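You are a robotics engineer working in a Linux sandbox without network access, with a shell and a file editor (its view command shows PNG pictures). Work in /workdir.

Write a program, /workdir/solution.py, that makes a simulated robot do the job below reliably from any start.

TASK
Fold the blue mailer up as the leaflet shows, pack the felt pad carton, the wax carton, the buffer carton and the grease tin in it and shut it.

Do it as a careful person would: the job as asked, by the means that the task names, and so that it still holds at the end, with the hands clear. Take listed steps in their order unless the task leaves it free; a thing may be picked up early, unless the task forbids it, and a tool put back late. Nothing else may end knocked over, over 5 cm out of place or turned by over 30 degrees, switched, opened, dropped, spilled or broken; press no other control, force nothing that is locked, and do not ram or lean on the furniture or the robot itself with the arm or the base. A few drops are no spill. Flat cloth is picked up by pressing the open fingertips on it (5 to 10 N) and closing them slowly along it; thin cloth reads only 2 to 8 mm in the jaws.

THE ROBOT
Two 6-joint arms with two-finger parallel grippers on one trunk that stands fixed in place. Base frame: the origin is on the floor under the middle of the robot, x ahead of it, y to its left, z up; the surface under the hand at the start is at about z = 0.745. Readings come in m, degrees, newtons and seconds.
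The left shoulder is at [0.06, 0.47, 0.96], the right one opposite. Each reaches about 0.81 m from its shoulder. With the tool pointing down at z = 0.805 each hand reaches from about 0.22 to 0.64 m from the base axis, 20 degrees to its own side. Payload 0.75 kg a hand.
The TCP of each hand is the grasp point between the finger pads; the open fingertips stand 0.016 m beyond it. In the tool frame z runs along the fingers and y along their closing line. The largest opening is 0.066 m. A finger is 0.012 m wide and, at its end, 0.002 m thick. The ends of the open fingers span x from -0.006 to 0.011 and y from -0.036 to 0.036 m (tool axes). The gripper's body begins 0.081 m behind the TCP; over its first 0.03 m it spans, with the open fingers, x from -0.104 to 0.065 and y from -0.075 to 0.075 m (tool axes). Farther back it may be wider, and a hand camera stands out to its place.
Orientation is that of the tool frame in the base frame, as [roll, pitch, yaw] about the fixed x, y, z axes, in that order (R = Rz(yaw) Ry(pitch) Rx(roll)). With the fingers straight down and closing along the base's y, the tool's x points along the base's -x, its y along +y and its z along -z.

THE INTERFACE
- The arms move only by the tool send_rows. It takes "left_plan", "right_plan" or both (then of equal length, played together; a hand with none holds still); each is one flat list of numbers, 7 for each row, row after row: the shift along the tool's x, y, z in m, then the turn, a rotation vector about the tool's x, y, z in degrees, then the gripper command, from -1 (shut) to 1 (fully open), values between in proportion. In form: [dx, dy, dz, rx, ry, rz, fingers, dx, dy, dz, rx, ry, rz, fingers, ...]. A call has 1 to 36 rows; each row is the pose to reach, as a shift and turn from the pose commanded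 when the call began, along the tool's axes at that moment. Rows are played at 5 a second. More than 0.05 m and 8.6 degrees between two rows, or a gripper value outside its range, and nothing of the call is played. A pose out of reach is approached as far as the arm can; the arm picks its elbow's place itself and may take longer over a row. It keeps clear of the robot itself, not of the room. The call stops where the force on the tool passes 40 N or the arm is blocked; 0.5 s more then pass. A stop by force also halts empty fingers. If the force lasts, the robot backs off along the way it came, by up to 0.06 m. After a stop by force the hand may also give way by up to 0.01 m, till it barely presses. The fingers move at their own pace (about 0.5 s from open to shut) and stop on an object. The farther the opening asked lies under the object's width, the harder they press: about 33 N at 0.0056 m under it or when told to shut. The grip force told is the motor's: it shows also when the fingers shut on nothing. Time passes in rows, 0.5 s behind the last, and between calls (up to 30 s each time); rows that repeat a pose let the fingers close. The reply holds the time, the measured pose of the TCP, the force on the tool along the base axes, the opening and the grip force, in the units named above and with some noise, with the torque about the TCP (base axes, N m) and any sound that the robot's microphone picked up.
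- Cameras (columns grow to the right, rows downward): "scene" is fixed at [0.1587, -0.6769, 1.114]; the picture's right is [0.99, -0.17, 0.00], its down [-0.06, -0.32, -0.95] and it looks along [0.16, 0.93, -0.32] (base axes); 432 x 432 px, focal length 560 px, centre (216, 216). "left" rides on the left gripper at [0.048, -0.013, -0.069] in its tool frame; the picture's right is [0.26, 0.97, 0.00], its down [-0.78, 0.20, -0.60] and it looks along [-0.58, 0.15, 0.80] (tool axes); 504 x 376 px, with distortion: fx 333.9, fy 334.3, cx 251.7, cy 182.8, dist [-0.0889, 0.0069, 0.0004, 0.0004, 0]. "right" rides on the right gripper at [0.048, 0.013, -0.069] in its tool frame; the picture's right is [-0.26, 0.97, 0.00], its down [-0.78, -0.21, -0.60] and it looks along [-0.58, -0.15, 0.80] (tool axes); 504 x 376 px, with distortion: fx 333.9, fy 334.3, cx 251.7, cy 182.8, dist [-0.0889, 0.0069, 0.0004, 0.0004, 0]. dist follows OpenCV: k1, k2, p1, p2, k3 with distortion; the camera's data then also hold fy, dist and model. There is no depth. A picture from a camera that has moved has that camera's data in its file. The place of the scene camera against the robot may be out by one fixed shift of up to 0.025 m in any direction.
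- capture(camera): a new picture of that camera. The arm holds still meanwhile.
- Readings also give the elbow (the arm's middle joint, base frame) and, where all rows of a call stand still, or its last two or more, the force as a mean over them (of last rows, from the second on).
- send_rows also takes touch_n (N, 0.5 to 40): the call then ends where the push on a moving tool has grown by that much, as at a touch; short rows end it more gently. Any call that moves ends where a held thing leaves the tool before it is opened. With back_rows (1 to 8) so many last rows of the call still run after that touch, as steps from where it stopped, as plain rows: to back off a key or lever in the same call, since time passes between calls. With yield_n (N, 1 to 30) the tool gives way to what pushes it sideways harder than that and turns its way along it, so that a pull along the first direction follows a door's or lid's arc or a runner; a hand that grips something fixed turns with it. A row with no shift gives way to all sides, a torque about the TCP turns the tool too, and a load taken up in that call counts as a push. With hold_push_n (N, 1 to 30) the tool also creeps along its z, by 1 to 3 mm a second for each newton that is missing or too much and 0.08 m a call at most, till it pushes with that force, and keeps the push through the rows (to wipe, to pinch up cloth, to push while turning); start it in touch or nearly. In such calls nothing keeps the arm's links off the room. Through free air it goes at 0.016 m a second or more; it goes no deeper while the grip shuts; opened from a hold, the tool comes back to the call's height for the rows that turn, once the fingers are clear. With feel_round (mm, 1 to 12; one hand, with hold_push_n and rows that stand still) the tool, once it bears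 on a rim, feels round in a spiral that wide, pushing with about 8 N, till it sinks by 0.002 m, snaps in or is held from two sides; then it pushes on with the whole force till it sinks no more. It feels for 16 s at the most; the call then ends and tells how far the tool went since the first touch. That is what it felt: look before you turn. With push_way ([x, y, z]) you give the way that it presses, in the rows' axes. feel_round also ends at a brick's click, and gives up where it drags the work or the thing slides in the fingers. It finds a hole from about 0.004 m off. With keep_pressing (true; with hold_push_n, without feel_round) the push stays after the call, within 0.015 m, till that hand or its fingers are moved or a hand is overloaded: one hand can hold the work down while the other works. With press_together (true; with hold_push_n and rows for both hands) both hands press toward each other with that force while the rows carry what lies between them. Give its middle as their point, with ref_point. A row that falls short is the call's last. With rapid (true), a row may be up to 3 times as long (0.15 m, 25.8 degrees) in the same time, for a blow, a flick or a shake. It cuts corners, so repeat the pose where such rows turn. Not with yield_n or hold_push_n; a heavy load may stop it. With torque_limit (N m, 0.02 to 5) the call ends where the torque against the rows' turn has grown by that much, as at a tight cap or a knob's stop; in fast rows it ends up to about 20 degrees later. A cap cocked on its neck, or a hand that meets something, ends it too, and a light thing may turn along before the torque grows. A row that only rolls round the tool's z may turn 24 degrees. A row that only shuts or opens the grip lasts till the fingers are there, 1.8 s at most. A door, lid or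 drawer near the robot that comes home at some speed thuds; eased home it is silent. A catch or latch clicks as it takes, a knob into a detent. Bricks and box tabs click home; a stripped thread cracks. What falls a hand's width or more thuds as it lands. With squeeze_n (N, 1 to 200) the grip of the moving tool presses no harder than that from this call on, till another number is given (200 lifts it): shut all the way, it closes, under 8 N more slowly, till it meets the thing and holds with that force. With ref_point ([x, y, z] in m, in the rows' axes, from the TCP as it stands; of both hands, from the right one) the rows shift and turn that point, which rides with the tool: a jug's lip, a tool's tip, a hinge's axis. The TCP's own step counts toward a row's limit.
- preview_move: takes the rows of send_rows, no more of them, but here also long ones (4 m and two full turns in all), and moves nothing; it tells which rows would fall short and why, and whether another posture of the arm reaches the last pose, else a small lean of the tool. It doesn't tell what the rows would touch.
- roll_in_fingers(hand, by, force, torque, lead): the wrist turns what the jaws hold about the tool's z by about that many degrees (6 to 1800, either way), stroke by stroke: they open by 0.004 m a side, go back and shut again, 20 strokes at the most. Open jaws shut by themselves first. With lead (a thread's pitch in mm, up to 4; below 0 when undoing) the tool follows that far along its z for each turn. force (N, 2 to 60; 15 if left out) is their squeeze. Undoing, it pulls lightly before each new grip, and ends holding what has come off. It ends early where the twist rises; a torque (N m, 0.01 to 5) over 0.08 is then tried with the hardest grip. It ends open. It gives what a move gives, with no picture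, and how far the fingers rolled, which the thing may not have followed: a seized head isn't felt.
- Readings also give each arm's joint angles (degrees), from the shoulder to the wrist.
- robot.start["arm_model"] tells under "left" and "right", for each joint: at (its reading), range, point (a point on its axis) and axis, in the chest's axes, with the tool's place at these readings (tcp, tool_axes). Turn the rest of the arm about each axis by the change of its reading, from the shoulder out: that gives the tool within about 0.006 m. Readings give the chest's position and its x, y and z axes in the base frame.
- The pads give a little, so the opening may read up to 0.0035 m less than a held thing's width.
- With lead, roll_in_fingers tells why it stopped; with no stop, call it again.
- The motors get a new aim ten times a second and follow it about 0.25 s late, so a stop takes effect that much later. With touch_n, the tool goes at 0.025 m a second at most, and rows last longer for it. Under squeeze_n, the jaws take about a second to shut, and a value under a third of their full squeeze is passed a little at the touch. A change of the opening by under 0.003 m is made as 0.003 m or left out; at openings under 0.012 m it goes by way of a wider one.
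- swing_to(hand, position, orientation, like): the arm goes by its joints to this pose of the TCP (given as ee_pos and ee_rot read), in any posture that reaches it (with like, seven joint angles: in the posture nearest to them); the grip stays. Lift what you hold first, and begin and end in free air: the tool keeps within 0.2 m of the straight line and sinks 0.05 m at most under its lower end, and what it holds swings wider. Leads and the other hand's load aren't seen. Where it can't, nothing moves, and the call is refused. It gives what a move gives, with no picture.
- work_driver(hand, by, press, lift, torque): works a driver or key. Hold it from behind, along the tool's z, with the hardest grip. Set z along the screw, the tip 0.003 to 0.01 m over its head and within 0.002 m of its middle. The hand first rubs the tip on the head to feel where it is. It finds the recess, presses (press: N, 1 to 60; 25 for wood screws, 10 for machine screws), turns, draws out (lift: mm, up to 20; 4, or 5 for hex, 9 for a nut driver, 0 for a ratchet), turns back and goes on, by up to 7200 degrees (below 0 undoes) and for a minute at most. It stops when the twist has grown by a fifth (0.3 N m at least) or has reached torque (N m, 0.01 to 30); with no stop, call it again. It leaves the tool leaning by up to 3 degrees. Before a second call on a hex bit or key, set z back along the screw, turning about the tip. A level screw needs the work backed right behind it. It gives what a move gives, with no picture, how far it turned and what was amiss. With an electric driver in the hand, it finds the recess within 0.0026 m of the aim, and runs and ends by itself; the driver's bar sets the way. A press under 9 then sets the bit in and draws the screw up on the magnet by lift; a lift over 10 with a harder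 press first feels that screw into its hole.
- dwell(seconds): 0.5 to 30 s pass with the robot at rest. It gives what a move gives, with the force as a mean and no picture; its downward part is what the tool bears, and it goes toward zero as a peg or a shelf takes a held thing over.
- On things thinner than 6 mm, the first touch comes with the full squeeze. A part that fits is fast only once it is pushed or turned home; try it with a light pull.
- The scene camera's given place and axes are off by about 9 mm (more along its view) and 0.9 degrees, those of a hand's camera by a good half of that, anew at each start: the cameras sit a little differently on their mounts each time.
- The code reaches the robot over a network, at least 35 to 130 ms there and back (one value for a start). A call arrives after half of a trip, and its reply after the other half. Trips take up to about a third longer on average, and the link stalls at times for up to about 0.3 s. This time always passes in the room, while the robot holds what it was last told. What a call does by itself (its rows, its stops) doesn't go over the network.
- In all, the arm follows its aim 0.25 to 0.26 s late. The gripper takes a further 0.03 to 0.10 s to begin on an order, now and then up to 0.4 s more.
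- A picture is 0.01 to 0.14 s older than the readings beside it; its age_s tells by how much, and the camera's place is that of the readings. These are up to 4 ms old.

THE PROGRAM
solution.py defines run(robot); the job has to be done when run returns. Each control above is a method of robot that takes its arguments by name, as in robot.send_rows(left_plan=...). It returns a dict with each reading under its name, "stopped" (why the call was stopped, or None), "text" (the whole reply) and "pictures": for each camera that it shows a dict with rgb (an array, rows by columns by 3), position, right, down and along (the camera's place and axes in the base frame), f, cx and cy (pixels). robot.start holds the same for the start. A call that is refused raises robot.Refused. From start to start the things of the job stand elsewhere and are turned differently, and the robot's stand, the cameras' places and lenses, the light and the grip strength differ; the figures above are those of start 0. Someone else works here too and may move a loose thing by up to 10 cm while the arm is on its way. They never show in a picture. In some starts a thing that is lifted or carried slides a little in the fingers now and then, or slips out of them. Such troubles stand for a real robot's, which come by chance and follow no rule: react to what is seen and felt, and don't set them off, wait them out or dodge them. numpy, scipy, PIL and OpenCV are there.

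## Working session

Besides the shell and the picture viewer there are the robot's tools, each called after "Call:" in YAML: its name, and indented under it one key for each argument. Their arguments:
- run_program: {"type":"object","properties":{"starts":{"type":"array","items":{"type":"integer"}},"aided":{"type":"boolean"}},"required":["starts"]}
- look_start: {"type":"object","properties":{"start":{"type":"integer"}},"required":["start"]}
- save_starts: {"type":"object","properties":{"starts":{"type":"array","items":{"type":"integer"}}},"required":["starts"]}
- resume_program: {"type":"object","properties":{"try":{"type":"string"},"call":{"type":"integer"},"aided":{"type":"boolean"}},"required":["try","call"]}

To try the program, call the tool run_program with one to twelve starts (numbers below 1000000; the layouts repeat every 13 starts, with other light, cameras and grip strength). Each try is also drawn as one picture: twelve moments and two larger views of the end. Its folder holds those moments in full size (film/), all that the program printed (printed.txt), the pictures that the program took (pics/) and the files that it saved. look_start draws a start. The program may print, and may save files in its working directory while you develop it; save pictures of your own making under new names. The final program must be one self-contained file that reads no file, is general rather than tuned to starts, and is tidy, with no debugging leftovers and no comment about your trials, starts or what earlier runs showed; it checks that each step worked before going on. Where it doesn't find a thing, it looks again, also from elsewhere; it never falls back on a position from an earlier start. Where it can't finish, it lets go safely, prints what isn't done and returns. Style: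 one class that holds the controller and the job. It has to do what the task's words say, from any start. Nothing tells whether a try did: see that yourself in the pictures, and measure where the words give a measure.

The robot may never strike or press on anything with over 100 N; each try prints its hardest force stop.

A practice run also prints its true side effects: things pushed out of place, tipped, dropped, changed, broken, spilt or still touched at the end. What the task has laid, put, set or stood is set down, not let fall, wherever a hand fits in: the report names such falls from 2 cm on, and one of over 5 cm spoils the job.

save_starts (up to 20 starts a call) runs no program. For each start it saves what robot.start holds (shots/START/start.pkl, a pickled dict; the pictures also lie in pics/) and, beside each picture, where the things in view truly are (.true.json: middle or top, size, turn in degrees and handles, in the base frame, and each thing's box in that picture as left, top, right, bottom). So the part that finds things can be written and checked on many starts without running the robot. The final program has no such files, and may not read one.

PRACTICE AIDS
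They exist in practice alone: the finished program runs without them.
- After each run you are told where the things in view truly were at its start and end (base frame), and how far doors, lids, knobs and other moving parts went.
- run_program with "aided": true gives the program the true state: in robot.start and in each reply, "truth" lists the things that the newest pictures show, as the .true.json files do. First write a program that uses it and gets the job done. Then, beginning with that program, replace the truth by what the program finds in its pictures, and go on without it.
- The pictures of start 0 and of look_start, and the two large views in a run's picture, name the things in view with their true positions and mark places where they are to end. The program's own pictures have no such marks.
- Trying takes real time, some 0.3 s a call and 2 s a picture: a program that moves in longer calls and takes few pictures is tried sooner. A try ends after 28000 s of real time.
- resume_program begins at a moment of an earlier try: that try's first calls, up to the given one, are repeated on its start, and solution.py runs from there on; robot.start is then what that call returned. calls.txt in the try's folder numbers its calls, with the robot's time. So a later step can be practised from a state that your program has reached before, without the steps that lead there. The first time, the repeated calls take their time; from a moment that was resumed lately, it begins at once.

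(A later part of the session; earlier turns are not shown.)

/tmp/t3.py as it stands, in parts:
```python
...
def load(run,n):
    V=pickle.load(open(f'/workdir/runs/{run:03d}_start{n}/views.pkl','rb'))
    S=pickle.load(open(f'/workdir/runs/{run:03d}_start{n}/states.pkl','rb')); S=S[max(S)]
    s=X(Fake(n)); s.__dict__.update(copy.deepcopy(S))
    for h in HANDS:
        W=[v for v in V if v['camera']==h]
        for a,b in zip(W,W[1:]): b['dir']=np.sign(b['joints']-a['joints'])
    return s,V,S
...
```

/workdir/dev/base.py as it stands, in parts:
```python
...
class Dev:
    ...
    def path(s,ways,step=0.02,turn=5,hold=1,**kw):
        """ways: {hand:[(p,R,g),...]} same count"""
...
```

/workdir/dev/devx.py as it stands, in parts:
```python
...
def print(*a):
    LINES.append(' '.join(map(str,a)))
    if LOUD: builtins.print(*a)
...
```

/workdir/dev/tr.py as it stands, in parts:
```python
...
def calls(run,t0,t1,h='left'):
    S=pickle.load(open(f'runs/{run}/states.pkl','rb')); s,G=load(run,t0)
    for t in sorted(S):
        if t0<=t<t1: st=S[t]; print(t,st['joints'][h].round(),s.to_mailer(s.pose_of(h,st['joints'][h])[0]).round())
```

```bash
cd /workdir; cat s/40_plan.py; sed -n 1,200p s/00_head.py | grep -v '^ *"' | head -80
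```

```text
    # ---- planning ----

    def stage(self, point, turns, opening=0.0, finger=0, push=None, force=(0, 0, 0), touch=(), angles=None, back=0,
              facing=0.35, place=None):
        """One stop on a hand's way: the tool poses to choose from that put a fingertip at a point.

        All is in the mailer's frame, or in that of another place. finger is 0 for the middle, or a direction for the finger lying that way.
        With push, the tip's face that looks that way comes to the point. back draws the hand back along its fingers.
        """
        turns = np.reshape(turns, (-1, 3, 3))
        tips, cost = turns @ [2, 0, 16 + back], 0
        if np.any(finger):
            tips = tips + turns[..., 1] * np.sign(turns[..., 1] @ finger)[:, None] * (opening / 2 + 1)
        if push is not None:
            depth = np.abs(push @ turns[..., :2]) @ [6, 1 if np.any(finger) else opening / 2 + 2]
            tips = tips + depth[:, None] * push
            cost = (np.maximum(facing - turns[..., 2] @ push, 0) / 0.07) ** 2
        heading = self.about(2, (self.place if place is None else place)[2])
        return dict(position=self.to_base(point - tips, place), axes=heading @ turns, opening=opening,
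                    force=heading @ force, touch=touch, angles=angles, cost=cost)

    def choose(self, hand, stages, onward=False, rigid=False, leap=None):
        """The cheapest run of tool poses through the stages: clear of things, off the joints' ends, smooth.

        onward starts from the hand's present pose; rigid keeps one choice throughout; leap is a stage reached through free air.
        """
        before, total, trail = self.joints[hand][None], np.zeros(1), []
        for stage in stages:
            joints = np.vstack([self.joints_for(hand, stage["position"], stage["axes"], wrist) for wrist in (1, -1)])
            margin = np.minimum(joints - JOINT_RANGE[0], JOINT_RANGE[1] - joints).min(1)
            margin = np.minimum(margin, np.abs(joints[:, 4]) - 6)
            kept = np.flatnonzero(margin > 3)
            if not len(kept):
                raise RuntimeError(f"the {hand} arm cannot reach there")
            joints, margin, kept = joints[kept], margin[kept], kept % len(stage["axes"])
            clouds = self.surroundings(hand, stage["angles"], stage["touch"])
            fingers, body, touched = self.room(hand, joints, stage["opening"], clouds, max(-stage["force"][2], 0))
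            cost = sum((np.maximum(wanted - gap, 0) / scale) ** 2 for gap, wanted, scale in (
                (fingers, 8, 3), (body, 20, 5), (touched, 0, 2), (margin, 15, 5), (-np.abs(joints[:, 3]), -110, 30)))
            cost = cost + np.broadcast_to(stage["cost"], len(stage["axes"]))[kept]
            flips = joints[:, None, 4] * before[:, 4] < 0
            steps = cdist(joints, before, "sqeuclidean") + 1e4 * flips
            if len(trail) == leap:
                steps = total + steps / 2000 + 500 * flips
            else:
                steps = total + (steps / 200 + (steps / 1200) ** 3 if trail or onward else np.sqrt(steps) / 100)
            if rigid and trail:
                steps = steps + 1e6 * (kept[:, None] != trail[-1][0])
            total = cost + steps.min(1)
            best = np.argsort(total)[:1500]
            total, before = total[best], joints[best]
            trail.append((kept[best], before, steps.argmin(1)[best]))
            self.note_gaps(np.minimum(fingers + 5, body)[best], len(trail))
        index, way = total.argmin(), []
        for stage, (kept, joints, parents) in zip(stages[::-1], trail[::-1]):
            way.insert(0, (stage["position"][kept[index]], stage["axes"][kept[index]], stage["opening"], stage["force"],
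                           joints[index]))
            self.note_gap(index, len(way))
            index = parents[index]
        self.note(hand, way, self.gaps, total.min())
        return way

    def find_route(self, hand, ends, opening, spread):
        """Postures that lead from one to another with a wide berth round things, picked from random ones so widely spread.

        Returns by how much the route falls short of the least berth, and the route.
        """
        clouds = self.surroundings(hand)

        def gap(joints):
            fingers, body, _ = self.room(hand, joints, max(opening, self.opening[hand]), clouds)
            tips, tools = self.pose_of(hand, joints)
            height = tips[:, 2] + 16 * tools[:, 2, 2] - opening / 2 * np.abs(tools[:, 2, 1]) - TABLE
            return np.min([fingers - 35 * bool(self.carried), body, height - 75 * bool(self.carried)], 0)

        shares = self.random.uniform(-0.1, 1.1, (300, 1))
        nodes = ends[0] + shares * (ends[1] - ends[0]) + spread * self.random.normal(size=(300, 6)) * [15, 15, 15, 20, 20, 30]
        tips, tools = self.pose_of(hand, ends)
        backed = [self.joints_for(hand, tips - out * tools[..., 2] + [0, 0, up], tools, ends)
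                  for out, up in ((40, 0), (0, 40), (60, 60), (120, 0), (0, 140))]
        nodes = np.vstack([*backed, nodes - [0, 15 * spread, 0, 0, 0, 0]])
        nodes = nodes[((nodes > JOINT_RANGE[0] + 5) & (nodes < JOINT_RANGE[1] - 5)).all(1) & (np.abs(nodes[:, 4]) > 15)]
        nodes = np.vstack([ends, nodes[gap(nodes) > 25]])
        lengths = np.linalg.norm((nodes[:, None] - nodes[None]) * JOINT_WEIGHTS, axis=-1) + 5
        lengths += (600 if self.carried else 60) * (nodes[:, None, 4] * nodes[:, 4] < 0)
        allowed, lacks, routes = np.r_[gap(ends) - 2, np.full(len(nodes) - 2, 45)], {}, []
        while len(lacks) < 600:
            parents = dijkstra(lengths, False, 1, return_predecessors=True)[1]
            route = [0]
            while route[-1] != 1:
                route.append(parents[route[-1]])
            legs = [leg for leg in zip(route, route[1:]) if leg not in lacks]
            for a, b in legs:
                gaps = gap(self.between(nodes[a], nodes[b]))
                steps = np.arange(len(gaps))
                asked = np.minimum(allowed[a] + steps, allowed[b] + steps[::-1])
                needed, wished = (max((np.minimum(asked, most) - gaps).max(), 0) for most in (20, 45))
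                lengths[a, b] = lengths[b, a] = lengths[a, b] + 100 * needed + 4 * wished
                lacks[a, b] = lacks[b, a] = needed
            routes.append((lengths[route[:-1], route[1:]].sum(), route))
            if not legs:
                break
        route = min(routes)[1]
        return max(lacks[leg] for leg in zip(route, route[1:])), nodes[route]

    @staticmethod
    def between(a, b):
        """Postures at short steps from one to another."""
        return np.linspace(a, b, int(np.abs((b - a) * JOINT_WEIGHTS).max() / 4) + 2)

    def travel(self, hand, target, rest=1):
        """Takes the hand through free air to a pose, round whatever stands in the way."""
        opening, ends, routes, rows = target[2], np.array([self.joints[hand], target[4]]), [], []
        for spread in (1, 1.6, 2.2):
            routes.append(self.find_route(hand, ends, opening, spread))
            if routes[-1][0] < 6:
                break
        lack, route = min(routes, key=lambda found: found[0])
        self.note_route(hand, [found[0] for found in routes])
        if lack > 20 and not self.carried:
            raise RuntimeError(f"the {hand} arm finds no clear way")
        for a, b in zip(route, route[1:]):
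            for joints in self.between(a, b)[:0:-2][::-1]:
                if abs(joints[4]) > 8 or a[4] * b[4] > 0:
                    if joints[4] * (rows[-1][0] if rows else self.joints[hand])[4] < 0:
                        self.play(hand, rows, 0)
                        self.swing(hand, joints)
                        rows = []
                    rows.append((joints, opening, np.zeros(3)))
        self.play(hand, rows, rest)

    def leaning(self, toward, spread=90, tilts=(0, 61)):
        """The tool turns whose fingers lean within a range of tilts and near a heading."""
        fingers = self.turns[:, :, 2]
        tilt = np.degrees(np.arccos(np.clip(-fingers[:, 2], -1, 1)))
        aside = (np.degrees(np.arctan2(fingers[:, 1], fingers[:, 0])) - toward + 180) % 360 - 180
        return self.turns[(tilt >= tilts[0] - 0.1) & (tilt <= tilts[1] + 0.1) & ((np.abs(aside) <= spread) | (tilt < 1))]

    def forking(self, toward, tilts, sways=(0,), twists=(0,)):
        """The tool turns whose closing line runs toward a heading, tilted along it and swayed about it."""
        return np.array([self.about(2, toward + twist) @ self.about(1, -tilt) @ self.about(0, sway) @ self.lean(0, 0, roll)
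                         for twist in twists for tilt in tilts for sway in sways for roll in (90, -90)])

    def note(self, *what):
        pass


Lengths are in mm, angles in degrees, forces in N. The mailer's frame has u toward the lid, v to the left
and z up from the table. A panel's angle is 0 when it lies flat in its parent's plane and 90 when folded.
import copy
import re

import cv2
import numpy as np
from scipy.sparse.csgraph import dijkstra
from scipy.spatial import cKDTree
from scipy.spatial.distance import cdist
from scipy.spatial.transform import Rotation

HANDS = ("left", "right")
SIDE = {"left": 1, "right": -1}
TABLE = 745.0
CARD = 3.0
OPEN = 66.0
DOWN = np.array([0, 0, -1.0])

# The arms: shoulder places, joint ranges, and how the joints give under weight, friction and load.
SHOULDER = {"left": np.array([60.0, 470, 960]), "right": np.array([60.0, -470, 960])}
SHOULDER_RADIUS = 90
JOINT_RANGE = np.array([[-175, -104, 16, -175, -103, -175], [175, 70, 178, 175, 126, 175]])
JOINT_WEIGHTS = np.array([2, 2, 1.5, 1, 1, 0.7])
STIFFNESS = np.radians([92, 265, 227, 37, 37, 15]) * 1000
FRICTION = np.array([0.22, 0.53, 0.43, 0.2, 0.15, 0.2])
SAG = np.array([0, 0.145, 0.13, 0.75, 0.6, 0]) / 1000
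PLATFORM = (178, 846)
REACH = 565

# The left gripper behind its fingers, as boxes in the tool frame: lowest and highest corner. The right is its mirror image.
HAND_BOXES = np.array([[[-33, -75, -111], [33, 75, -81]], [[-112, -22, -140], [-33, 22, -96]],
                       [[30, -28, -105], [65, 6, -64]], [[-35, -35, -235], [35, 35, -111]]], "f")

# The blank. Each panel: parent, a point of its hinge, its direction away from the hinge, its outline.
EAR = [(63, 100), (124.5, 100), (122.4, 132.2), (108.7, 157.3), (67, 157.3), (63, 155.3)]
PANELS = {
             (304.5, -65), (302.4, -75.4), (295.2, -83.7), (285.3, -87), (246.3, -87)])}
for side, sign in SIDE.items():
    for name, parent, hinge, outline in (
            ("front ear", "front wall", 100, [(-u, v) for u, v in EAR]),
            ("back ear", "back wall", 100, EAR),
            ("wing", "lid", 92, [(129.2, 92), (239.5, 92), (219.9, 147.7), (180.1, 147.8), (157.6, 133.3),
                                 (142, 119.1), (133.3, 105.7)]),
            ("outer wall", "base", 103.4, [(-63, 103.4), (63, 103.4), (63, 168.3), (-63, 168.3)]),
            ("wall top", f"{side} outer wall", 168.3, [(-59, 168.3), (59, 168.3), (59, 175), (-59, 175)]),
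            ("inner wall", f"{side} wall top", 175, [(-59, 175), (59, 175), (55.9, 238.6), (-55.9, 238.6)])):
        PANELS[f"{side} {name}"] = (parent, (0, sign * hinge), (0, sign), [(u, sign * v) for u, v in outline])

# Two strips that cover the seams of the flat blank, so that it counts as one sheet.
STRIPS = [[(-55, -238), (55, -238), (55, 238), (-55, 238)], [(-116, -86), (285, -86), (285, 86), (-116, 86)]]

# The goods in packing order: length, width, and hue as a direction from the table's colour.
GOODS = {"felt pad carton": (70, 42, 194), "wax carton": (85, 26, 8), "buffer carton": (55, 40, -52),
SLOTS = dict(zip(GOODS, [(4, 42), (4, -1), (25, -43), (-24, -43)]))
GOODS_HEIGHT = 18.0
BOARD = (280, 150, 9.0)
TABLE_TINT = np.array([1.13, 1, 0.76])

# The steps in x, y and heading at which a mailer that is not where it was expected is looked for.
SEARCH = np.array([(x, y, turn) for x in range(-2, 3) for y in range(-2, 3) for turn in (-0.3, 0, 0.3)])

PACKING_PLACE = (360, 33, 13)
SHUTTING_PLACE = (410, 70, -20)


class MailerPacker:
```

View /workdir/shots/140/pics/000_scene.png

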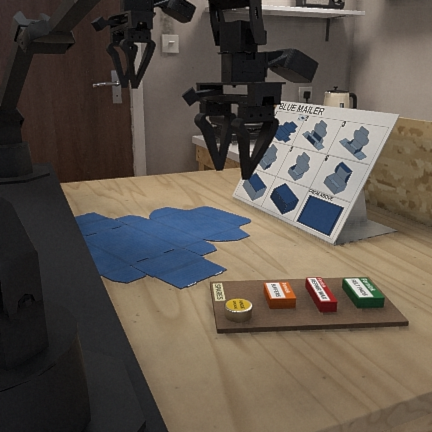

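View /workdir/shots/140/pics/000_left.png

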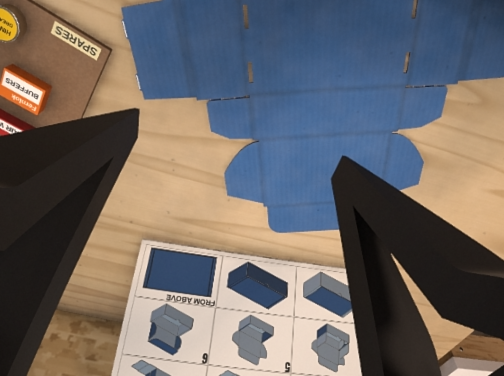

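Call:
save_starts:
  starts: [200,201,202,203,204,205,206,207,208,209,210,211,212,213,214,215,216,217,218,219]

```text
shots/200: start.pkl, pics/000_scene.true.json, pics/000_right.true.json, pics/000_left.true.json
shots/201: start.pkl, pics/000_scene.true.json, pics/000_right.true.json, pics/000_left.true.json
shots/202: start.pkl, pics/000_scene.true.json, pics/000_right.true.json, pics/000_left.true.json
shots/203: start.pkl, pics/000_scene.true.json, pics/000_right.true.json, pics/000_left.true.json
shots/204: start.pkl, pics/000_scene.true.json, pics/000_right.true.json, pics/000_left.true.json
shots/205: start.pkl, pics/000_scene.true.json, pics/000_right.true.json, pics/000_left.true.json
shots/206: start.pkl, pics/000_scene.true.json, pics/000_right.true.json, pics/000_left.true.json
shots/207: start.pkl, pics/000_scene.true.json, pics/000_right.true.json, pics/000_left.true.json
shots/208: start.pkl, pics/000_scene.true.json, pics/000_right.true.json, pics/000_left.true.json
shots/209: start.pkl, pics/000_scene.true.json, pics/000_right.true.json, pics/000_left.true.json
shots/210: start.pkl, pics/000_scene.true.json, pics/000_right.true.json, pics/000_left.true.json
shots/211: start.pkl, pics/000_scene.true.json, pics/000_right.true.json, pics/000_left.true.json
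shots/212: start.pkl, pics/000_scene.true.json, pics/000_right.true.json, pics/000_left.true.json
shots/213: start.pkl, pics/000_scene.true.json, pics/000_right.true.json, pics/000_left.true.json
shots/214: start.pkl, pics/000_scene.true.json, pics/000_right.true.json, pics/000_left.true.json
shots/215: start.pkl, pics/000_scene.true.json, pics/000_right.true.json, pics/000_left.true.json
shots/216: start.pkl, pics/000_scene.true.json, pics/000_right.true.json, pics/000_left.true.json
shots/217: start.pkl, pics/000_scene.true.json, pics/000_right.true.json, pics/000_left.true.json
shots/218: start.pkl, pics/000_scene.true.json, pics/000_right.true.json, pics/000_left.true.json
shots/219: start.pkl, pics/000_scene.true.json, pics/000_right.true.json, pics/000_left.true.json
```

```bash
cd /workdir; cat dev/dry2.py | head -60; python3 - <<'E'
import pickle,glob,numpy as np
np.set_printoptions(suppress=True,precision=1,linewidth=200)
L=[];R=[];N=[];P=[]
for f in sorted(glob.glob('shots/*/start.pkl'),key=lambda f:int(f.split('/')[1])):
    s=pickle.load(open(f,'rb')); N.append(int(f.split('/')[1])); L.append(s['left_joint angles']); R.append(s['right_joint angles']); P.append([*s['left_ee_pos'],*s['right_ee_pos']])
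L=np.array(L);R=np.array(R);P=np.array(P)*1000
print(len(N));print(L.min(0),L.max(0));print(R.min(0),R.max(0));print(P.min(0),P.max(0))
for n,l,r,p in sorted(zip(N,L,R,P),key=lambda x:min(x[1][3],x[2][3]))[:8]: print(n,l,r,p)
d=np.linalg.norm(P[:,:3]-P[:,3:],axis=1); print(sorted(zip(d.round(),N))[:6])
E
```

```text
import sys,pickle,runpy,os,glob,time; sys.path.insert(0,'/workdir/dev')
from kin import *
class Fake:
    class Refused(Exception): pass
    def __init__(s,n):
        s.start=pickle.load(open(f'/workdir/shots/{n}/start.pkl','rb'))
        if len(sys.argv)>2: s.start.update(pickle.load(open(glob.glob(f'/workdir/runs/{sys.argv[2]}/log.pkl' if '_' in sys.argv[2] else f'/workdir/runs/{int(sys.argv[2]):03d}_*/log.pkl')[0],'rb'))[-1][1])
        s.start['truth']=None; s.s=dict(s.start); s.c={h:[np.array(s.s[h+'_ee_pos']),RPY(s.s[h+'_ee_rot'])] for h in SH}; s.g={h:s.s[h+'_width']/.033-1 for h in SH}; s.rows=0
    def rep(s):
        for h in SH: s.s[h+'_ee_pos']=list(s.c[h][0]); s.s[h+'_ee_rot']=list(toRPY(s.c[h][1])); s.s[h+'_width']=(s.g[h]+1)*.033
        if hasattr(s,'owner'):
            for h in SH: s.s[h+'_joint angles']=list(np.insert(s.owner.joints[h],2,0))
        return dict(s.s,stopped=None,text='')
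    def swing_to(s,hand,position,orientation,like=None): s.c[hand]=[np.array(position),RPY(orientation)]; return s.rep()
    def send_rows(s,left_plan=None,right_plan=None,**k):
        for h,pl in (('left',left_plan),('right',right_plan)):
            if pl is None: continue
            a=np.array(pl).reshape(-1,7); assert len(a)<=36 and np.isfinite(a).all(); b=np.vstack([np.zeros(7),a]); assert np.linalg.norm(np.diff(b[:,:3],axis=0),axis=1).max()<=.05*(3 if k.get('rapid') else 1)
            r=Rot.from_rotvec(b[:,3:6],degrees=True); assert np.degrees((r[:-1].inv()*r[1:]).magnitude()).max()<8.6*(3 if k.get('rapid') else 1); assert abs(a[:,6]).max()<=1
            s.dv=max(getattr(s,'dv',0),np.linalg.norm(np.diff(b[:,3:6],axis=0),axis=1).max())
            p,R=s.c[h]; s.c[h]=[p+R@a[-1,:3],R@Rot.from_rotvec(a[-1,3:6],degrees=True).as_matrix()]; s.g[h]=a[-1,6]; s.rows+=len(a)+2.5
        return s.rep()
    def capture(s,camera): return {**s.rep(),'pictures':s.start['pictures']}
    def dwell(s,seconds): return s.rep()
if __name__=='__main__':
    os.chdir('/tmp'); t=time.time(); f=Fake(int(sys.argv[1])); runpy.run_path('/workdir/solution.py')['run'](f)
    print('dry ok: robot %.0f s, cpu %.1f s, max rotvec step %.1f'%(f.rows/5,time.time()-t,getattr(f,'dv',0)))
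54
[16.1 -8.7  0.  15.2 -0.1 77.3 16. ] [ 64.4  45.    0.  103.5   0.1 120.5  64.1]
[-52.7  -9.2   0.   31.6  -0.1  69.4 -52.5] [ 61.7  46.    0.  106.7   0.2 103.8  61.2]
[ 274.2   -6.8  970.9  262.  -756.9  939.4] [ 456.6  382.9 1079.9  471.1   -8.9 1079.5]
140 [ 63.4  45.    0.   15.2   0.  120.5  63. ] [ 33.7  -0.9   0.  105.    0.   77.   33.4] [ 289.4   12.3 1079.9  344.5 -280.7  987.9]
6 [ 26.   -8.7   0.  100.4   0.1  89.4  25.9] [ 57.7  46.    0.   31.6   0.1 103.8  57.2] [ 338.1  334.  1057.2  351.    -8.9  990.1]
203 [ 63.   36.1   0.   34.5   0.  110.8  62.6] [ 32.8  -1.8   0.  102.    0.1  81.   32.5] [ 288.6   22.1 1067.5  346.9 -284.9 1009. ]
216 [ 63.7  38.7   0.   35.5   0.  107.3  63.4] [ 30.8  -9.2   0.  104.3   0.1  86.   30.6] [ 289.1    5.9 1039.1  322.6 -312.8 1039.1]
8 [ 62.8  34.8   0.   36.2   0.  110.4  62.5] [17.5  7.   0.  96.7  0.  77.5 17.2] [ 288.1   26.6 1070.4  425.3 -355.   979.8]
23 [ 62.5  32.2   0.   40.7   0.  108.6  62.1] [32.7  4.4  0.  88.5  0.  88.2 32.4] [ 287.5   33.8 1071.   378.4 -266.  1039.3]
10 [ 55.8  36.1   0.   45.2   0.  100.1  55.5] [20.4 12.   0.  88.8 -0.1 80.4 20.2] [ 350.5   42.8 1012.7  445.4 -326.4  985.2]
214 [ 16.1  -7.7   0.  103.5   0.   85.3  16. ] [56.8 39.3  0.  46.   0.1 96.  56.3] [ 361.3  382.9 1035.3  350.2  -25.9  979.1]
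[(np.float64(237.0), 15), (np.float64(243.0), 211), (np.float64(254.0), 209), (np.float64(262.0), 215), (np.float64(268.0), 7), (np.float64(281.0), 0)]
```

```bash
cd /workdir; python3 dev/chk.py 138_start129 138_start130 138_start131 138_start132 138_start133 138_start134 && cp /tmp/chk.png /tmp/chk1.png; python3 dev/chk.py 138_start135 138_start136 138_start137 138_start138 138_start142; cp /tmp/chk.png /tmp/chk2.png; cat dev/chk.py; for s in 129 130 131 132 133 134 135 136 137 138 142; do echo == $s; cat runs/138_start$s/printed.txt | cut -c1-200; done
```

```text
"""chk.py RUN... : for each run, the hand picture that best shows the four goods in the box, and the last scene frame."""
import json,sys,glob,cv2,numpy as np,os
tiles=[]
for r in sys.argv[1:]:
    d=glob.glob(f'/workdir/runs/{r}')[0]; T={int(l.split()[0]):float(l.split()[1]) for l in open(d+'/calls.txt') if l.split()[0].isdigit()}
    P=sorted(glob.glob(d+'/pics/*_right.png'),key=lambda p:int(os.path.basename(p).split('_')[0])); L=[]
    for p in P[len(P)*6//10:]:
        im=cv2.imread(p); f=cv2.GaussianBlur(im.astype('f'),(0,0),1); b,g,rr=np.moveaxis(f,2,0)
        blue=(b-1.4*rr>8).astype(np.uint8); n,lab,st,_=cv2.connectedComponentsWithStats(blue)
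        if n<2: continue
        m=(lab==1+st[1:,4].argmax()).astype(np.uint8); C,_=cv2.findContours(m,cv2.RETR_EXTERNAL,cv2.CHAIN_APPROX_SIMPLE); full=np.zeros_like(m); cv2.drawContours(full,C,-1,1,-1)
        hole=(full>0)&(m==0)&(f.max(2)>60); k=hole.sum()
        if 0<k<30000 and json.load(open(p[:-3]+'json'))['along'][2]<-.93: L.append((k,p,np.argwhere(hole).mean(0)))
    best=[l for l in L if l[0]>.6*max(x[0] for x in L)][-1]
    im=cv2.imread(best[1]); y,x=np.clip(np.int32(best[2]),130,[376-130,504-130]); a=im[y-130:y+130,x-130:x+130]
    e=cv2.imread(sorted(glob.glob(d+'/film/*.png'))[-1]); w=e.shape[1]//2; h=e.shape[0]; e=cv2.resize(e[:,w-h//2:w+h//2],(260,260))
    t=np.vstack([a,e]); cv2.putText(t,r+' '+os.path.basename(best[1])[:4],(3,14),0,.5,(0,255,255),1); tiles.append(t)
cv2.imwrite('/tmp/chk.png',np.hstack(tiles))
== 129
The mailer is folded, packed and shut.
== 130
sliding: the left arm was stopped: stopped in row 4 (left hand): the force on the tool passed its limit at 40 N (the readings are from after the stop); the commanded pose is now the measured one
The mailer is folded, packed and shut.
== 131
The mailer is folded, packed and shut.
== 132
sliding: the left arm was stopped: stopped in row 5 (left hand): the force on the tool passed its limit at 40 N (the readings are from after the stop); the commanded pose is now the measured one
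The mailer is folded, packed and shut.
== 133
The mailer is folded, packed and shut.
== 134
The mailer is folded, packed and shut.
== 135
The mailer is folded, packed and shut.
== 136
back wall up: the left arm was stopped: stopped in row 3 (right hand): the force on the tool passed its limit at 40 N (the readings are from after the stop); the commanded pose is now the measured one
The mailer is folded, packed and shut.
== 137
The mailer is folded, packed and shut.
== 138
grease tin packed: not found: grease tin
The mailer is folded, packed and shut.
== 142
The mailer is folded, packed and shut.
```

View /tmp/chk1.png

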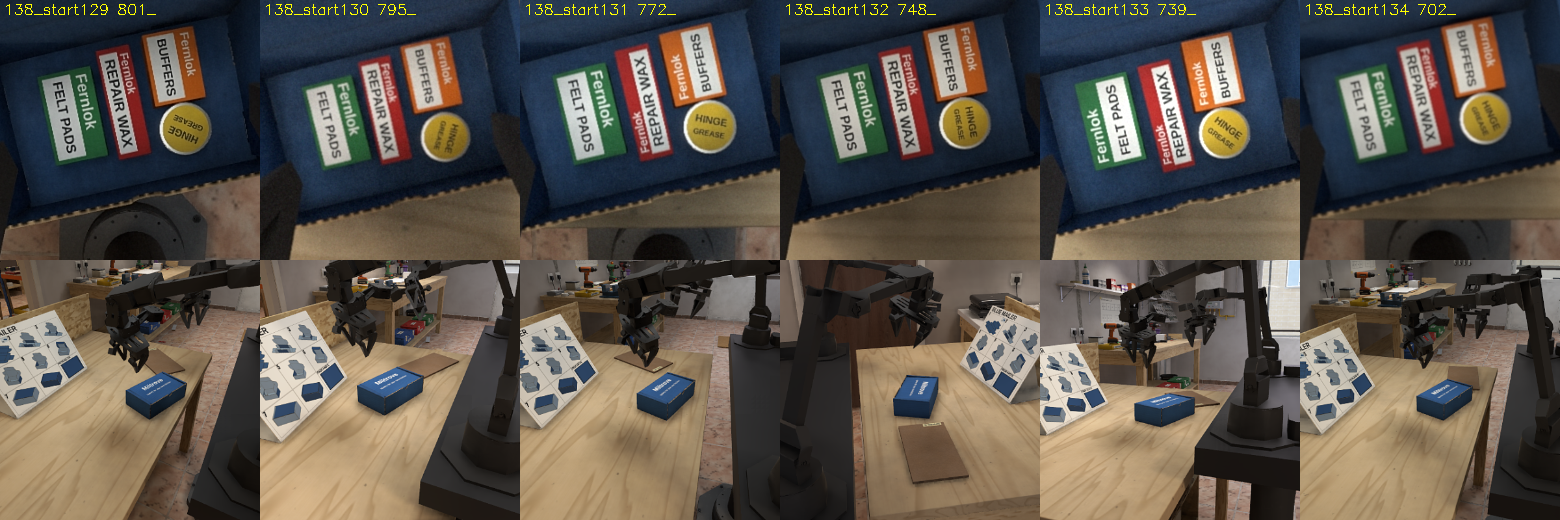

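View /tmp/chk2.png

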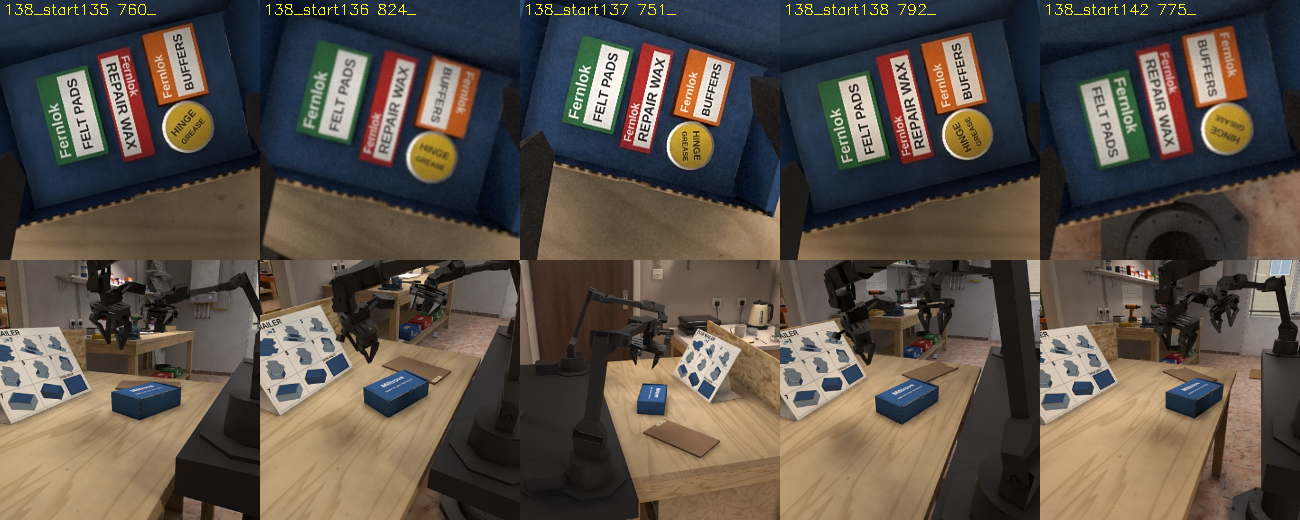

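```bash
cd /workdir; cat s/47_goods.py; grep -n "def carry" -A75 s/50_job.py
```

```text
    def patches(self, view, name):
        """The patches of a picture that have the colour of one of the goods."""
        red, green, blue = np.moveaxis(np.log((view["rgb"] + 6) / TABLE_TINT), 2, 0)
        hue = (red - green + 1j * (blue - green)) * np.exp(-1j * np.radians(GOODS[name][2]))
        mask = (hue.real > 0.35) & (np.abs(np.angle(hue, True)) < 20) & (view["rgb"].max(2) > 35)
        count, labels = cv2.connectedComponents(self.grow(mask, 4).astype(np.uint8))
        blobs = (mask & (labels == label) for label in range(1, count))
        return [blob for blob in blobs if blob.sum() > 150]

    def with_label(self, view, patch):
        """A patch together with the white that borders on it: the thin rim round a label is lost in a blurred picture."""
        lowest, highest = view["rgb"].min(2), view["rgb"].max(2)
        white = (lowest > 0.75 * highest) & (lowest > 0.6 * np.median(highest[patch]))
        labels = cv2.connectedComponents(white.astype(np.uint8))[1]
        return patch | (white & np.isin(labels, labels[self.grow(patch, 4)]))

    def find_goods(self, view, name, height):
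        """The place of one of the goods in a picture, if it is seen whole, standing at that height; else None."""
        length, width, _ = GOODS[name]
        patches = self.patches(view, name)
        for patch in patches + [self.with_label(view, patch) for patch in patches]:
            spots = self.land(view, self.rays(view, patch), height + GOODS_HEIGHT * (1 if length == width else 0.5))
            middle, size, heading = cv2.minAreaRect(spots.astype("f"))
            excess = np.sort(size) - [width, length]
            if excess.min() > (-14 if length == width else -8) and excess.max() < 14:
                return np.array([*middle, heading + 90 * (size[0] < size[1])])
        return None

    def is_unmoved(self, view, name):
        """Whether one of the goods, of which the fingers may hide a part, is still where it was found."""
        (length, width, _), place = GOODS[name], self.things[name]
        for patch in self.patches(view, name):
            rays = self.rays(view, patch)
            spots = np.array([self.land(view, rays, self.footing(place) + z) for z in np.linspace(0, GOODS_HEIGHT, 5)])
            spots = (spots - place[:2]) @ self.about(2, place[2])[:2, :2]
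            beyond = np.percentile((np.abs(spots) - [length / 2, width / 2]).max(2).min(0), 97)
            self.note_patch(len(rays), beyond, np.ptp(spots[-1], axis=0))
            if beyond < 9 and np.ptp(spots[-1], axis=0).max() > 15:
                return True
        return False

    def box_corners(self, place, length, width, height):
        return self.to_base([(u * length / 2, v * width / 2, height) for u, v in ((1, 1), (-1, 1), (-1, -1), (1, -1))], place)

    def find_board(self, view, middle):
        """Searches a top view round a point for the board, a rectangle darker than the table: a score and its place, if any."""
        position, axes = self.camera_pose(view)
        grid = np.stack(np.meshgrid(*middle[:, None] + np.arange(-250, 251, 2), [TABLE + BOARD[2]]), -1).reshape(-1, 3)
        pixels = cv2.projectPoints((grid - position) @ axes, np.zeros(3), np.zeros(3), view["lens"], view["dist"])[0]
        red, green, blue = np.moveaxis(view["rgb"], 2, 0)
        shade = np.where(self.grow((red > 1.15 * blue + 3) & (red > 45), -2), np.log(green + 6), np.nan)
        top = cv2.remap(shade, pixels.reshape(251, 251, 2).astype("f"), None, cv2.INTER_LINEAR, borderValue=np.nan)
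        length, width, best = BOARD[0] // 2, BOARD[1] // 2, (0.35, None)
        for heading in range(0, 180, 2):
            turn = cv2.getRotationMatrix2D((125, 125), heading, 1)
            rises = np.gradient(cv2.warpAffine(top, turn, top.shape, borderValue=np.nan))
            sides, ends = (cv2.blur(np.nan_to_num(np.clip(rise / 0.06, -1, 1)), size)
                           for rise, size in zip(rises, ((length, 2), (2, width))))
            score = (np.roll(sides, -width // 2, 0) - np.roll(sides, width // 2, 0)
                     + np.roll(ends, -length // 2, 1) - np.roll(ends, length // 2, 1))[70:181, 70:181] / 4
            _, most, _, cell = cv2.minMaxLoc(score)
            if most > best[0]:
                best = (most, np.r_[middle + 2 * (np.array(cell) - 55) @ turn[:, :2], heading])
        return best

    def mark(self, name, place, length, width, height):
        """Notes where a thing stands, and its top as an obstacle."""
        self.things[name] = place
        self.obstacles[name] = self.to_base([(u, v, height) for u in np.linspace(-length / 2, length / 2, length // 12 + 2)
                                             for v in np.linspace(-width / 2, width / 2, width // 12 + 2)], place)

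    def footing(self, place):
        """The height at which a thing stands: on the board, in the mailer or on the table."""
        for under, size in ((self.things["board"], BOARD), (self.place, (123, 200, CARD))):
            if cv2.pointPolygonTest(self.box_corners(under, *size)[:, :2].astype("f"), tuple(place[:2]), False) > 0:
                return size[2]
        return 0.0

    def find_table_end(self, view):
        """Notes how far to the right a picture shows the table to go."""
        colour = np.log((view["rgb"] + 6) / TABLE_TINT)
        wood = self.largest(self.grow(np.abs(colour - colour[..., 1:2]).max(2) < 0.1, -3) & (view["rgb"].max(2) > 60))
        if wood.sum() > 5000:
            self.table_end = min(self.table_end, np.percentile(self.land(view, self.rays(view, wood, 3000), 0)[:, 1], 1))

    def survey_goods(self, names):
        """Finds the board and these goods, looking round for them if they are not where they were."""
        known = [self.things["board"][:2]] if "board" in self.things else []
        missing = {"board", *names}
        for spot in known + [(450, -200), (560, -280), (500, -80), (350, -120), (380, -320), (620, -150)]:
            for _ in range(2):
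                view = self.look_from("right", self.lookouts("right", spot, (330, 380), slants=(0, 25)))
                self.find_table_end(view)
                found = [place[:2] for name in GOODS if (place := self.find_goods(view, name, BOARD[2])) is not None]
                finds = [self.find_board(view, np.mean(spots, 0)) for spots in (found, [spot]) if spots]
                board = max(finds, key=lambda find: find[0])[1]
                if board is not None and "board" in missing and np.linalg.norm(board[:2] - spot) < 50:
                    self.mark("board", board, *BOARD)
                    missing.remove("board")
                if "board" not in missing or (board is None and not found):
                    break
                spot = np.mean(found, 0) if board is None else board[:2]
            for name in sorted(missing) if "board" not in missing else ():
                place = self.find_goods(view, name, BOARD[2])
                place = place if place is None else self.find_goods(view, name, self.footing(place))
                if place is not None:
                    self.mark(name, place, *GOODS[name][:2], self.footing(place) + GOODS_HEIGHT)
                    missing.remove(name)
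            if not missing:
                return
        raise RuntimeError(f"not found: {', '.join(sorted(missing))}")
490:    def carry(self, name):
491-        """Takes one of the goods by its top, lightly, brings it in past the front of the lid, and sets it down on its spot."""
492-        hand, (length, width, _), place = "right", GOODS[name], self.things[name]
493-        flips = range(0, 360, 30 if length == width else 180)
494-        held = self.forking(90, [0], range(-35, 36, 5))
495-        taken, held = np.vstack([self.about(2, flip) @ held for flip in flips]), np.tile(held, (len(flips), 1, 1))
496-        low, slot = self.footing(place) + 8, np.array([*SLOTS[name], CARD + 8])
497-        stages = [self.stage(np.array([0, 0, z]), taken, opening, back=back, touch=[name], place=place)
498-                  for z, opening, back in ((low + 20, width + 18, 30), (low, width + 18, 0), (105, width, 0))]
499-        stages += [self.stage(point, held, width) for point in np.linspace([slot[0] - 40, -240, 120], slot + [-8, 0, 95], 5)]
500-        stages += [self.stage(slot + [short, 0, up], held, width + play, touch=[name]) for short, up, play in (
501-            (-8, 25, 0), (-8, 5, 0), (0, 4, 0), (0, 0, 0), (0, 30, 4), (-8, 95, 4))]
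502-        way = self.choose(hand, stages, rigid=True, leap=3)
503-        self.travel(hand, way[0])
504-        self.settle(hand)
505-        if not self.is_unmoved(self.view(hand), name):
506-            raise RuntimeError(f"the {name} has been moved")
507-        self.follow(hand, way[1:2], rest=2)
508-        self.pinch(hand, width - 5, width + 3, 7)
509-        del self.obstacles[name]
510-        self.carried, shut = name, [(*stop[:2], 0, *stop[3:]) for stop in way]
511-        try:
512-            self.follow(hand, shut[2:3], pace=20, rest=0)
513-            self.approach(hand, shut[3])
514-            self.follow(hand, shut[4:8], pace=20)
515-            self.confirm_place(hand)
516-            self.set_down(hand, shut[8:12], width)
517-        except (RuntimeError, self.robot.Refused):
518-            if self.last[f"{hand}_width"] * 1000 > width - 8:
519-                self.release(hand, 0, 40)
520-                self.travel(hand, shut[2])
521-                self.set_down(hand, shut[:2], width)
522-            raise
523-        self.follow(hand, way[12:], rest=0)
524-
525-    def set_down(self, hand, way, width):
526-        """Lowers what a hand carries along a way, and lets go."""
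527-        self.follow(hand, way[:1])
528-        self.settle(hand)
529-        self.follow(hand, [*way[1:-1], (*way[-1][:3], DOWN)], pace=6, rest=2)
530-        self.show(hand, 'down')
531-        self.carried = None
532-        self.grip(hand, width + 4)
```

```bash
cd /workdir; cat dev/tp.py; ls runs/138_start138 ; python3 - <<'E'
import glob,os
d='runs/138_start138'
T={int(l.split()[0]):l.split()[1] for l in open(d+'/calls.txt') if l.split()[0].isdigit()}
P=sorted(glob.glob(d+'/pics/*_right.png'),key=lambda p:int(os.path.basename(p).split('_')[0]))
print([(os.path.basename(p)[:3],T.get(int(os.path.basename(p).split('_')[0]))) for p in P[len(P)*6//10:]])
E
grep -n "def slide" -A48 s/50_job.py
```

```text
"""tp.py RUN T0 T1 [cams] [cols] [scale]: the program's pictures between two times."""
import sys,glob,cv2,json,numpy as np,os
a=sys.argv; d=glob.glob(f'/workdir/runs/{a[1]}')[0]; T=[(int(l.split()[0]),float(l.split()[1])) for l in open(d+'/calls.txt') if l.split()[-1]=='capture']
cams=a[4] if len(a)>4 else 'slr'; cols=int(a[5]) if len(a)>5 else 3; sc=float(a[6]) if len(a)>6 else .8; ims=[]
P=[p for p in sorted(glob.glob(d+'/pics/*.png'),key=lambda p:int(os.path.basename(p).split('_')[0])) if not os.path.basename(p).startswith('000')]; assert len(P)==len(T),(len(P),len(T))
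for p,(n,t) in zip(P,T):
    c=os.path.basename(p)[:-4].split('_')[1]
    if float(a[2])<=t<=float(a[3]) and c[0] in cams:
        im=cv2.imread(p); J=json.load(open(p[:-3]+'json'))
        if c!='scene' and J['down'][2]>0: im=im[::-1,::-1]
        if c=='scene': im=np.pad(cv2.resize(im,(376,376),interpolation=cv2.INTER_AREA),((0,0),(64,64),(0,0)))
        im=cv2.resize((255*(im/255.)**.75).astype(np.uint8),None,fx=sc,fy=sc,interpolation=cv2.INTER_AREA); cv2.putText(im,f'{n} {c[0]} {t}',(3,14),0,.5,(0,255,255),1); ims.append(im)
print(len(ims))
while len(ims)%cols: ims.append(np.zeros_like(ims[0]))
cv2.imwrite('/tmp/a.png',np.vstack([np.hstack(ims[r:r+cols]) for r in range(0,len(ims),cols)]))
calls.txt
film
film.png
pics
printed.txt
solution.py
[('693', '1229.5'), ('699', '1235.2'), ('717', '1255.7'), ('720', '1259.2'), ('725', '1264.8'), ('728', '1267.5'), ('731', '1271.6'), ('734', '1273.6'), ('737', '1280.3'), ('740', '1283.0'), ('743', '1286.5'), ('746', '1290.5'), ('759', '1310.4'), ('762', '1310.6'), ('765', '1316.6'), ('768', '1320.6'), ('772', '1323.3'), ('792', '1352.7'), ('795', '1357.5'), ('800', '1366.7'), ('804', '1376.6'), ('810', '1391.0'), ('816', '1403.4'), ('824', '1426.3'), ('830', '1434.9'), ('836', '1443.4'), ('850', '1461.7'), ('867', '1498.4'), ('875', '1510.8'), ('912', None), ('917', None), ('926', None), ('949', None)]
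78:    def slide(self, hand, place, goal, spots, height, press, touch=()):
79-        """Presses both open fingertips on a flat thing, at one of the spots, and drags it from its place to a goal (x, y).
80-
81-        The fingertips creep on it, so they move briskly, and a little farther than the thing is to go.
82-        Going away from the shoulder they dig in, so they press more lightly, as does a hand that was stopped before.
83-        Returns where to look for the thing.
84-        """
85-        outward, heading = (step / np.linalg.norm(step) for step in (place[:2] - SHOULDER[hand][:2], goal - place[:2]))
86-        press *= self.firmness[hand] * (1 - 0.3 * max(outward @ heading, 0))
87-        pairs = [((u, v, height), turn) for u, v, toward in spots for turn in self.forking(toward, [0], range(-40, 41, 10))]
88-        points, turns = (np.array(part) for part in zip(*pairs))
89-        shift = np.r_[goal - place[:2], 0] @ self.about(2, place[2])
90-        pull = DOWN + 0.4 * shift / np.linalg.norm(shift)
91-        stops = ((0, 45, 0), (0, 8, 0), (0, 0, DOWN), (0.1, 0, pull), (1.1, 0, pull), (1.1, 0, pull), (1.1, 4, 0), (1.1, 45, 0))
92-        way = self.choose(hand, [self.stage(points + share * shift + [0, 0, up], turns, 58, 0, DOWN, np.full(3, press) * push,
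93-                                            None if share else touch, place=place) for share, up, push in stops], rigid=True)
94-        self.travel(hand, way[0])
95-        self.settle(hand)
96-        self.follow(hand, way[1:2], pace=20)
97-        self.follow(hand, way[2:3], pace=5)
98-        self.show(hand, 'landed %d' % height)
99-        if self.fingertip(hand)[2] > height + 10:
100-            print("sliding: something lies under the fingers")
101-            self.follow(hand, way[1::-1], pace=20, rest=0)
102-            return place
103-        if self.attempt("sliding", lambda: self.follow(hand, way[3:], pace=36, rest=0)):
104-            return np.r_[goal, place[2]]
105-        self.firmness[hand] *= 0.8
106-        return place
107-
108-    def turned_place(self, by):
109-        """Where the blank comes to lie when it is turned by so many degrees."""
110-        pivot = np.array([40, -80 * np.sign(by), 0])
111-        return np.r_[self.to_base(pivot - self.about(2, by) @ pivot)[:2], self.place[2] + by]
112-
113-    def turn_blank(self, by):
114-        """Turns the blank by drawing a fingertip along the table, toward the robot, against the edge of a side."""
115-        hand, start = "left" if by > 0 else "right", np.array([72, 212 * np.sign(by), 0])
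116-        stops = [(self.place, up, push) for up, push in ((40, 0), (6, 0), (-2, 1.5))]
117-        stops += [(self.turned_place(angle), 0, 0.5) for angle in np.linspace(0, by + 2.5 * np.sign(by), 4)[1:]]
118-        way = self.choose(hand, [self.stage(start + [0, 0, up], self.leaning(0, 90, (10, 41)), push=DOWN, facing=0, force=push * DOWN,
119-                                            place=place) for place, up, push in stops + [(stops[-1][0], 40, 0)]], rigid=True)
120-        floor = self.touch_table(hand, way, DOWN)
121-        self.show(hand, 'floor %.1f' % floor)
122-        self.follow(hand, [(position + [0, 0, np.clip(floor, 0, 3)], *rest) for position, *rest in way[3:]], pace=10, rest=0)
123-        self.place = self.turned_place(by)
124-
125-    def touch_table(self, hand, way, finger):
126-        """Comes down onto the table along a way, and tells by how much the fingertip stays above where it should."""
```

```bash
cd /workdir; python3 dev/tp.py 138_start138 1255 1325 r 5 0.62
```

```text
10
```

View /tmp/a.png

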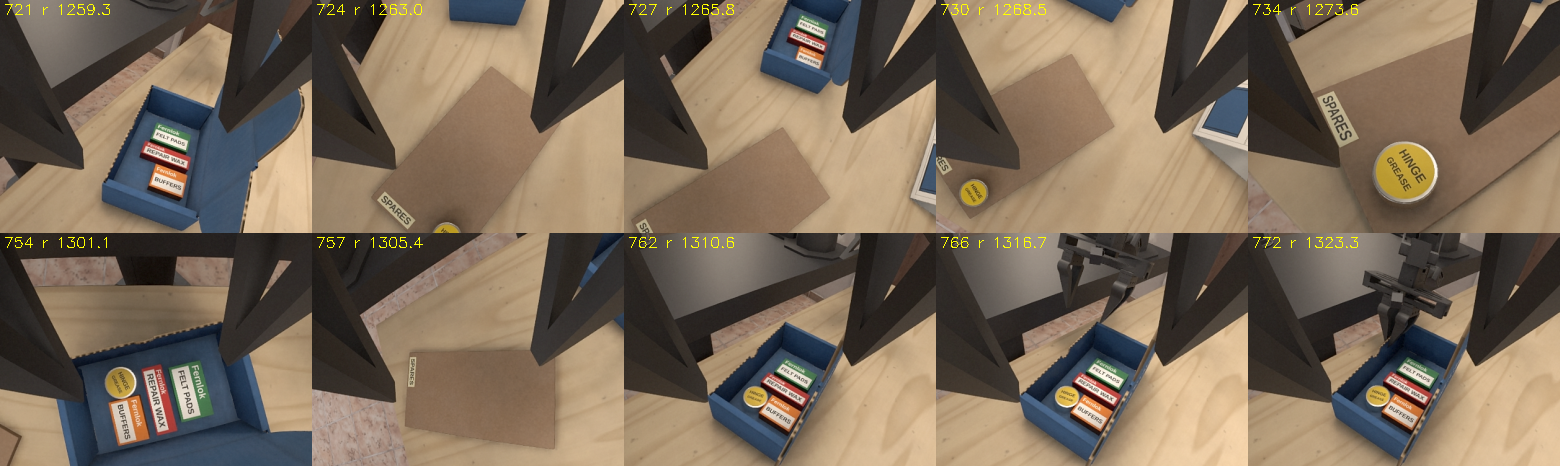

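```bash
cd /workdir; python3 dev/tp.py 138_start138 1205 1259 r 5 0.62; grep -n "def lookouts" -A32 s/45_vision.py
```

```text
10
204:    def lookouts(self, hand, point, distances, toward=0, spread=180, slants=(0, 45)):
205-        """A stage whose poses show a point (x, y, and its height if any) clear of the fingers, seen toward a heading."""
206-        eye, lens = self.eye[hand]
207-        sight = lens @ [0, -0.2, 1] / np.hypot(0.2, 1)
208-        looks = self.turns @ sight
209-        slant = np.degrees(np.arccos(np.clip(-looks[:, 2], -1, 1)))
210-        aside = (np.degrees(np.arctan2(looks[:, 1], looks[:, 0])) - toward + 180) % 360 - 180
211-        turns = self.turns[(slant >= slants[0]) & (slant <= slants[1]) & (np.abs(aside) <= spread) & (self.turns[:, 2, 2] < -0.45)]
212-        points = np.vstack([turns @ ([2, 0, 16] - eye - distance * sight) for distance in distances])
213-        return self.stage(points + [*point, 0][:3], np.tile(turns, (len(distances), 1, 1)), OPEN, place=(0, 0, 0))
214-
215-    def look_from(self, hand, stage):
216-        """Takes a hand to one of a stage's poses, and a picture from there once the arm is at rest."""
217-        self.travel(hand, self.choose(hand, [stage])[0])
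218-        self.play(hand, [(self.joints[hand], OPEN, np.zeros(3))], 1)
219-        return self.view(hand)
220-
221-    def calibrate(self, count):
222-        """Finds how the arms and the cameras are off, from pictures of the flat blank; tells if all agree."""
223-        place = self.place = self.place.copy()
224-        views, earlier = [], [view for _, views in self.bearings for view in views]
225-
226-        def take(camera):
227-            views.append({**self.sample_mailer(self.view(camera), True), "place": place})
228-
229-        take("scene")
230-        for hand in HANDS:
231-            stage = self.lookouts(hand, self.to_base([20, -40 * (hand == "right"), 0])[:2], (220, 280, 350, 430), slants=(0, 55))
232-            joints = np.vstack([self.joints_for(hand, stage["position"], stage["axes"], wrist)
233-                                for wrist in ((1, -1) if earlier else (1,))])
234-            joints = joints[((joints > JOINT_RANGE[0] + 15) & (joints < JOINT_RANGE[1] - 15)).all(1)
235-                            & (np.abs(joints[:, 4]) > 20) & (np.abs(joints[:, 3]) < 125)]
236-            joints = self.random.permutation(joints)[:800]
```

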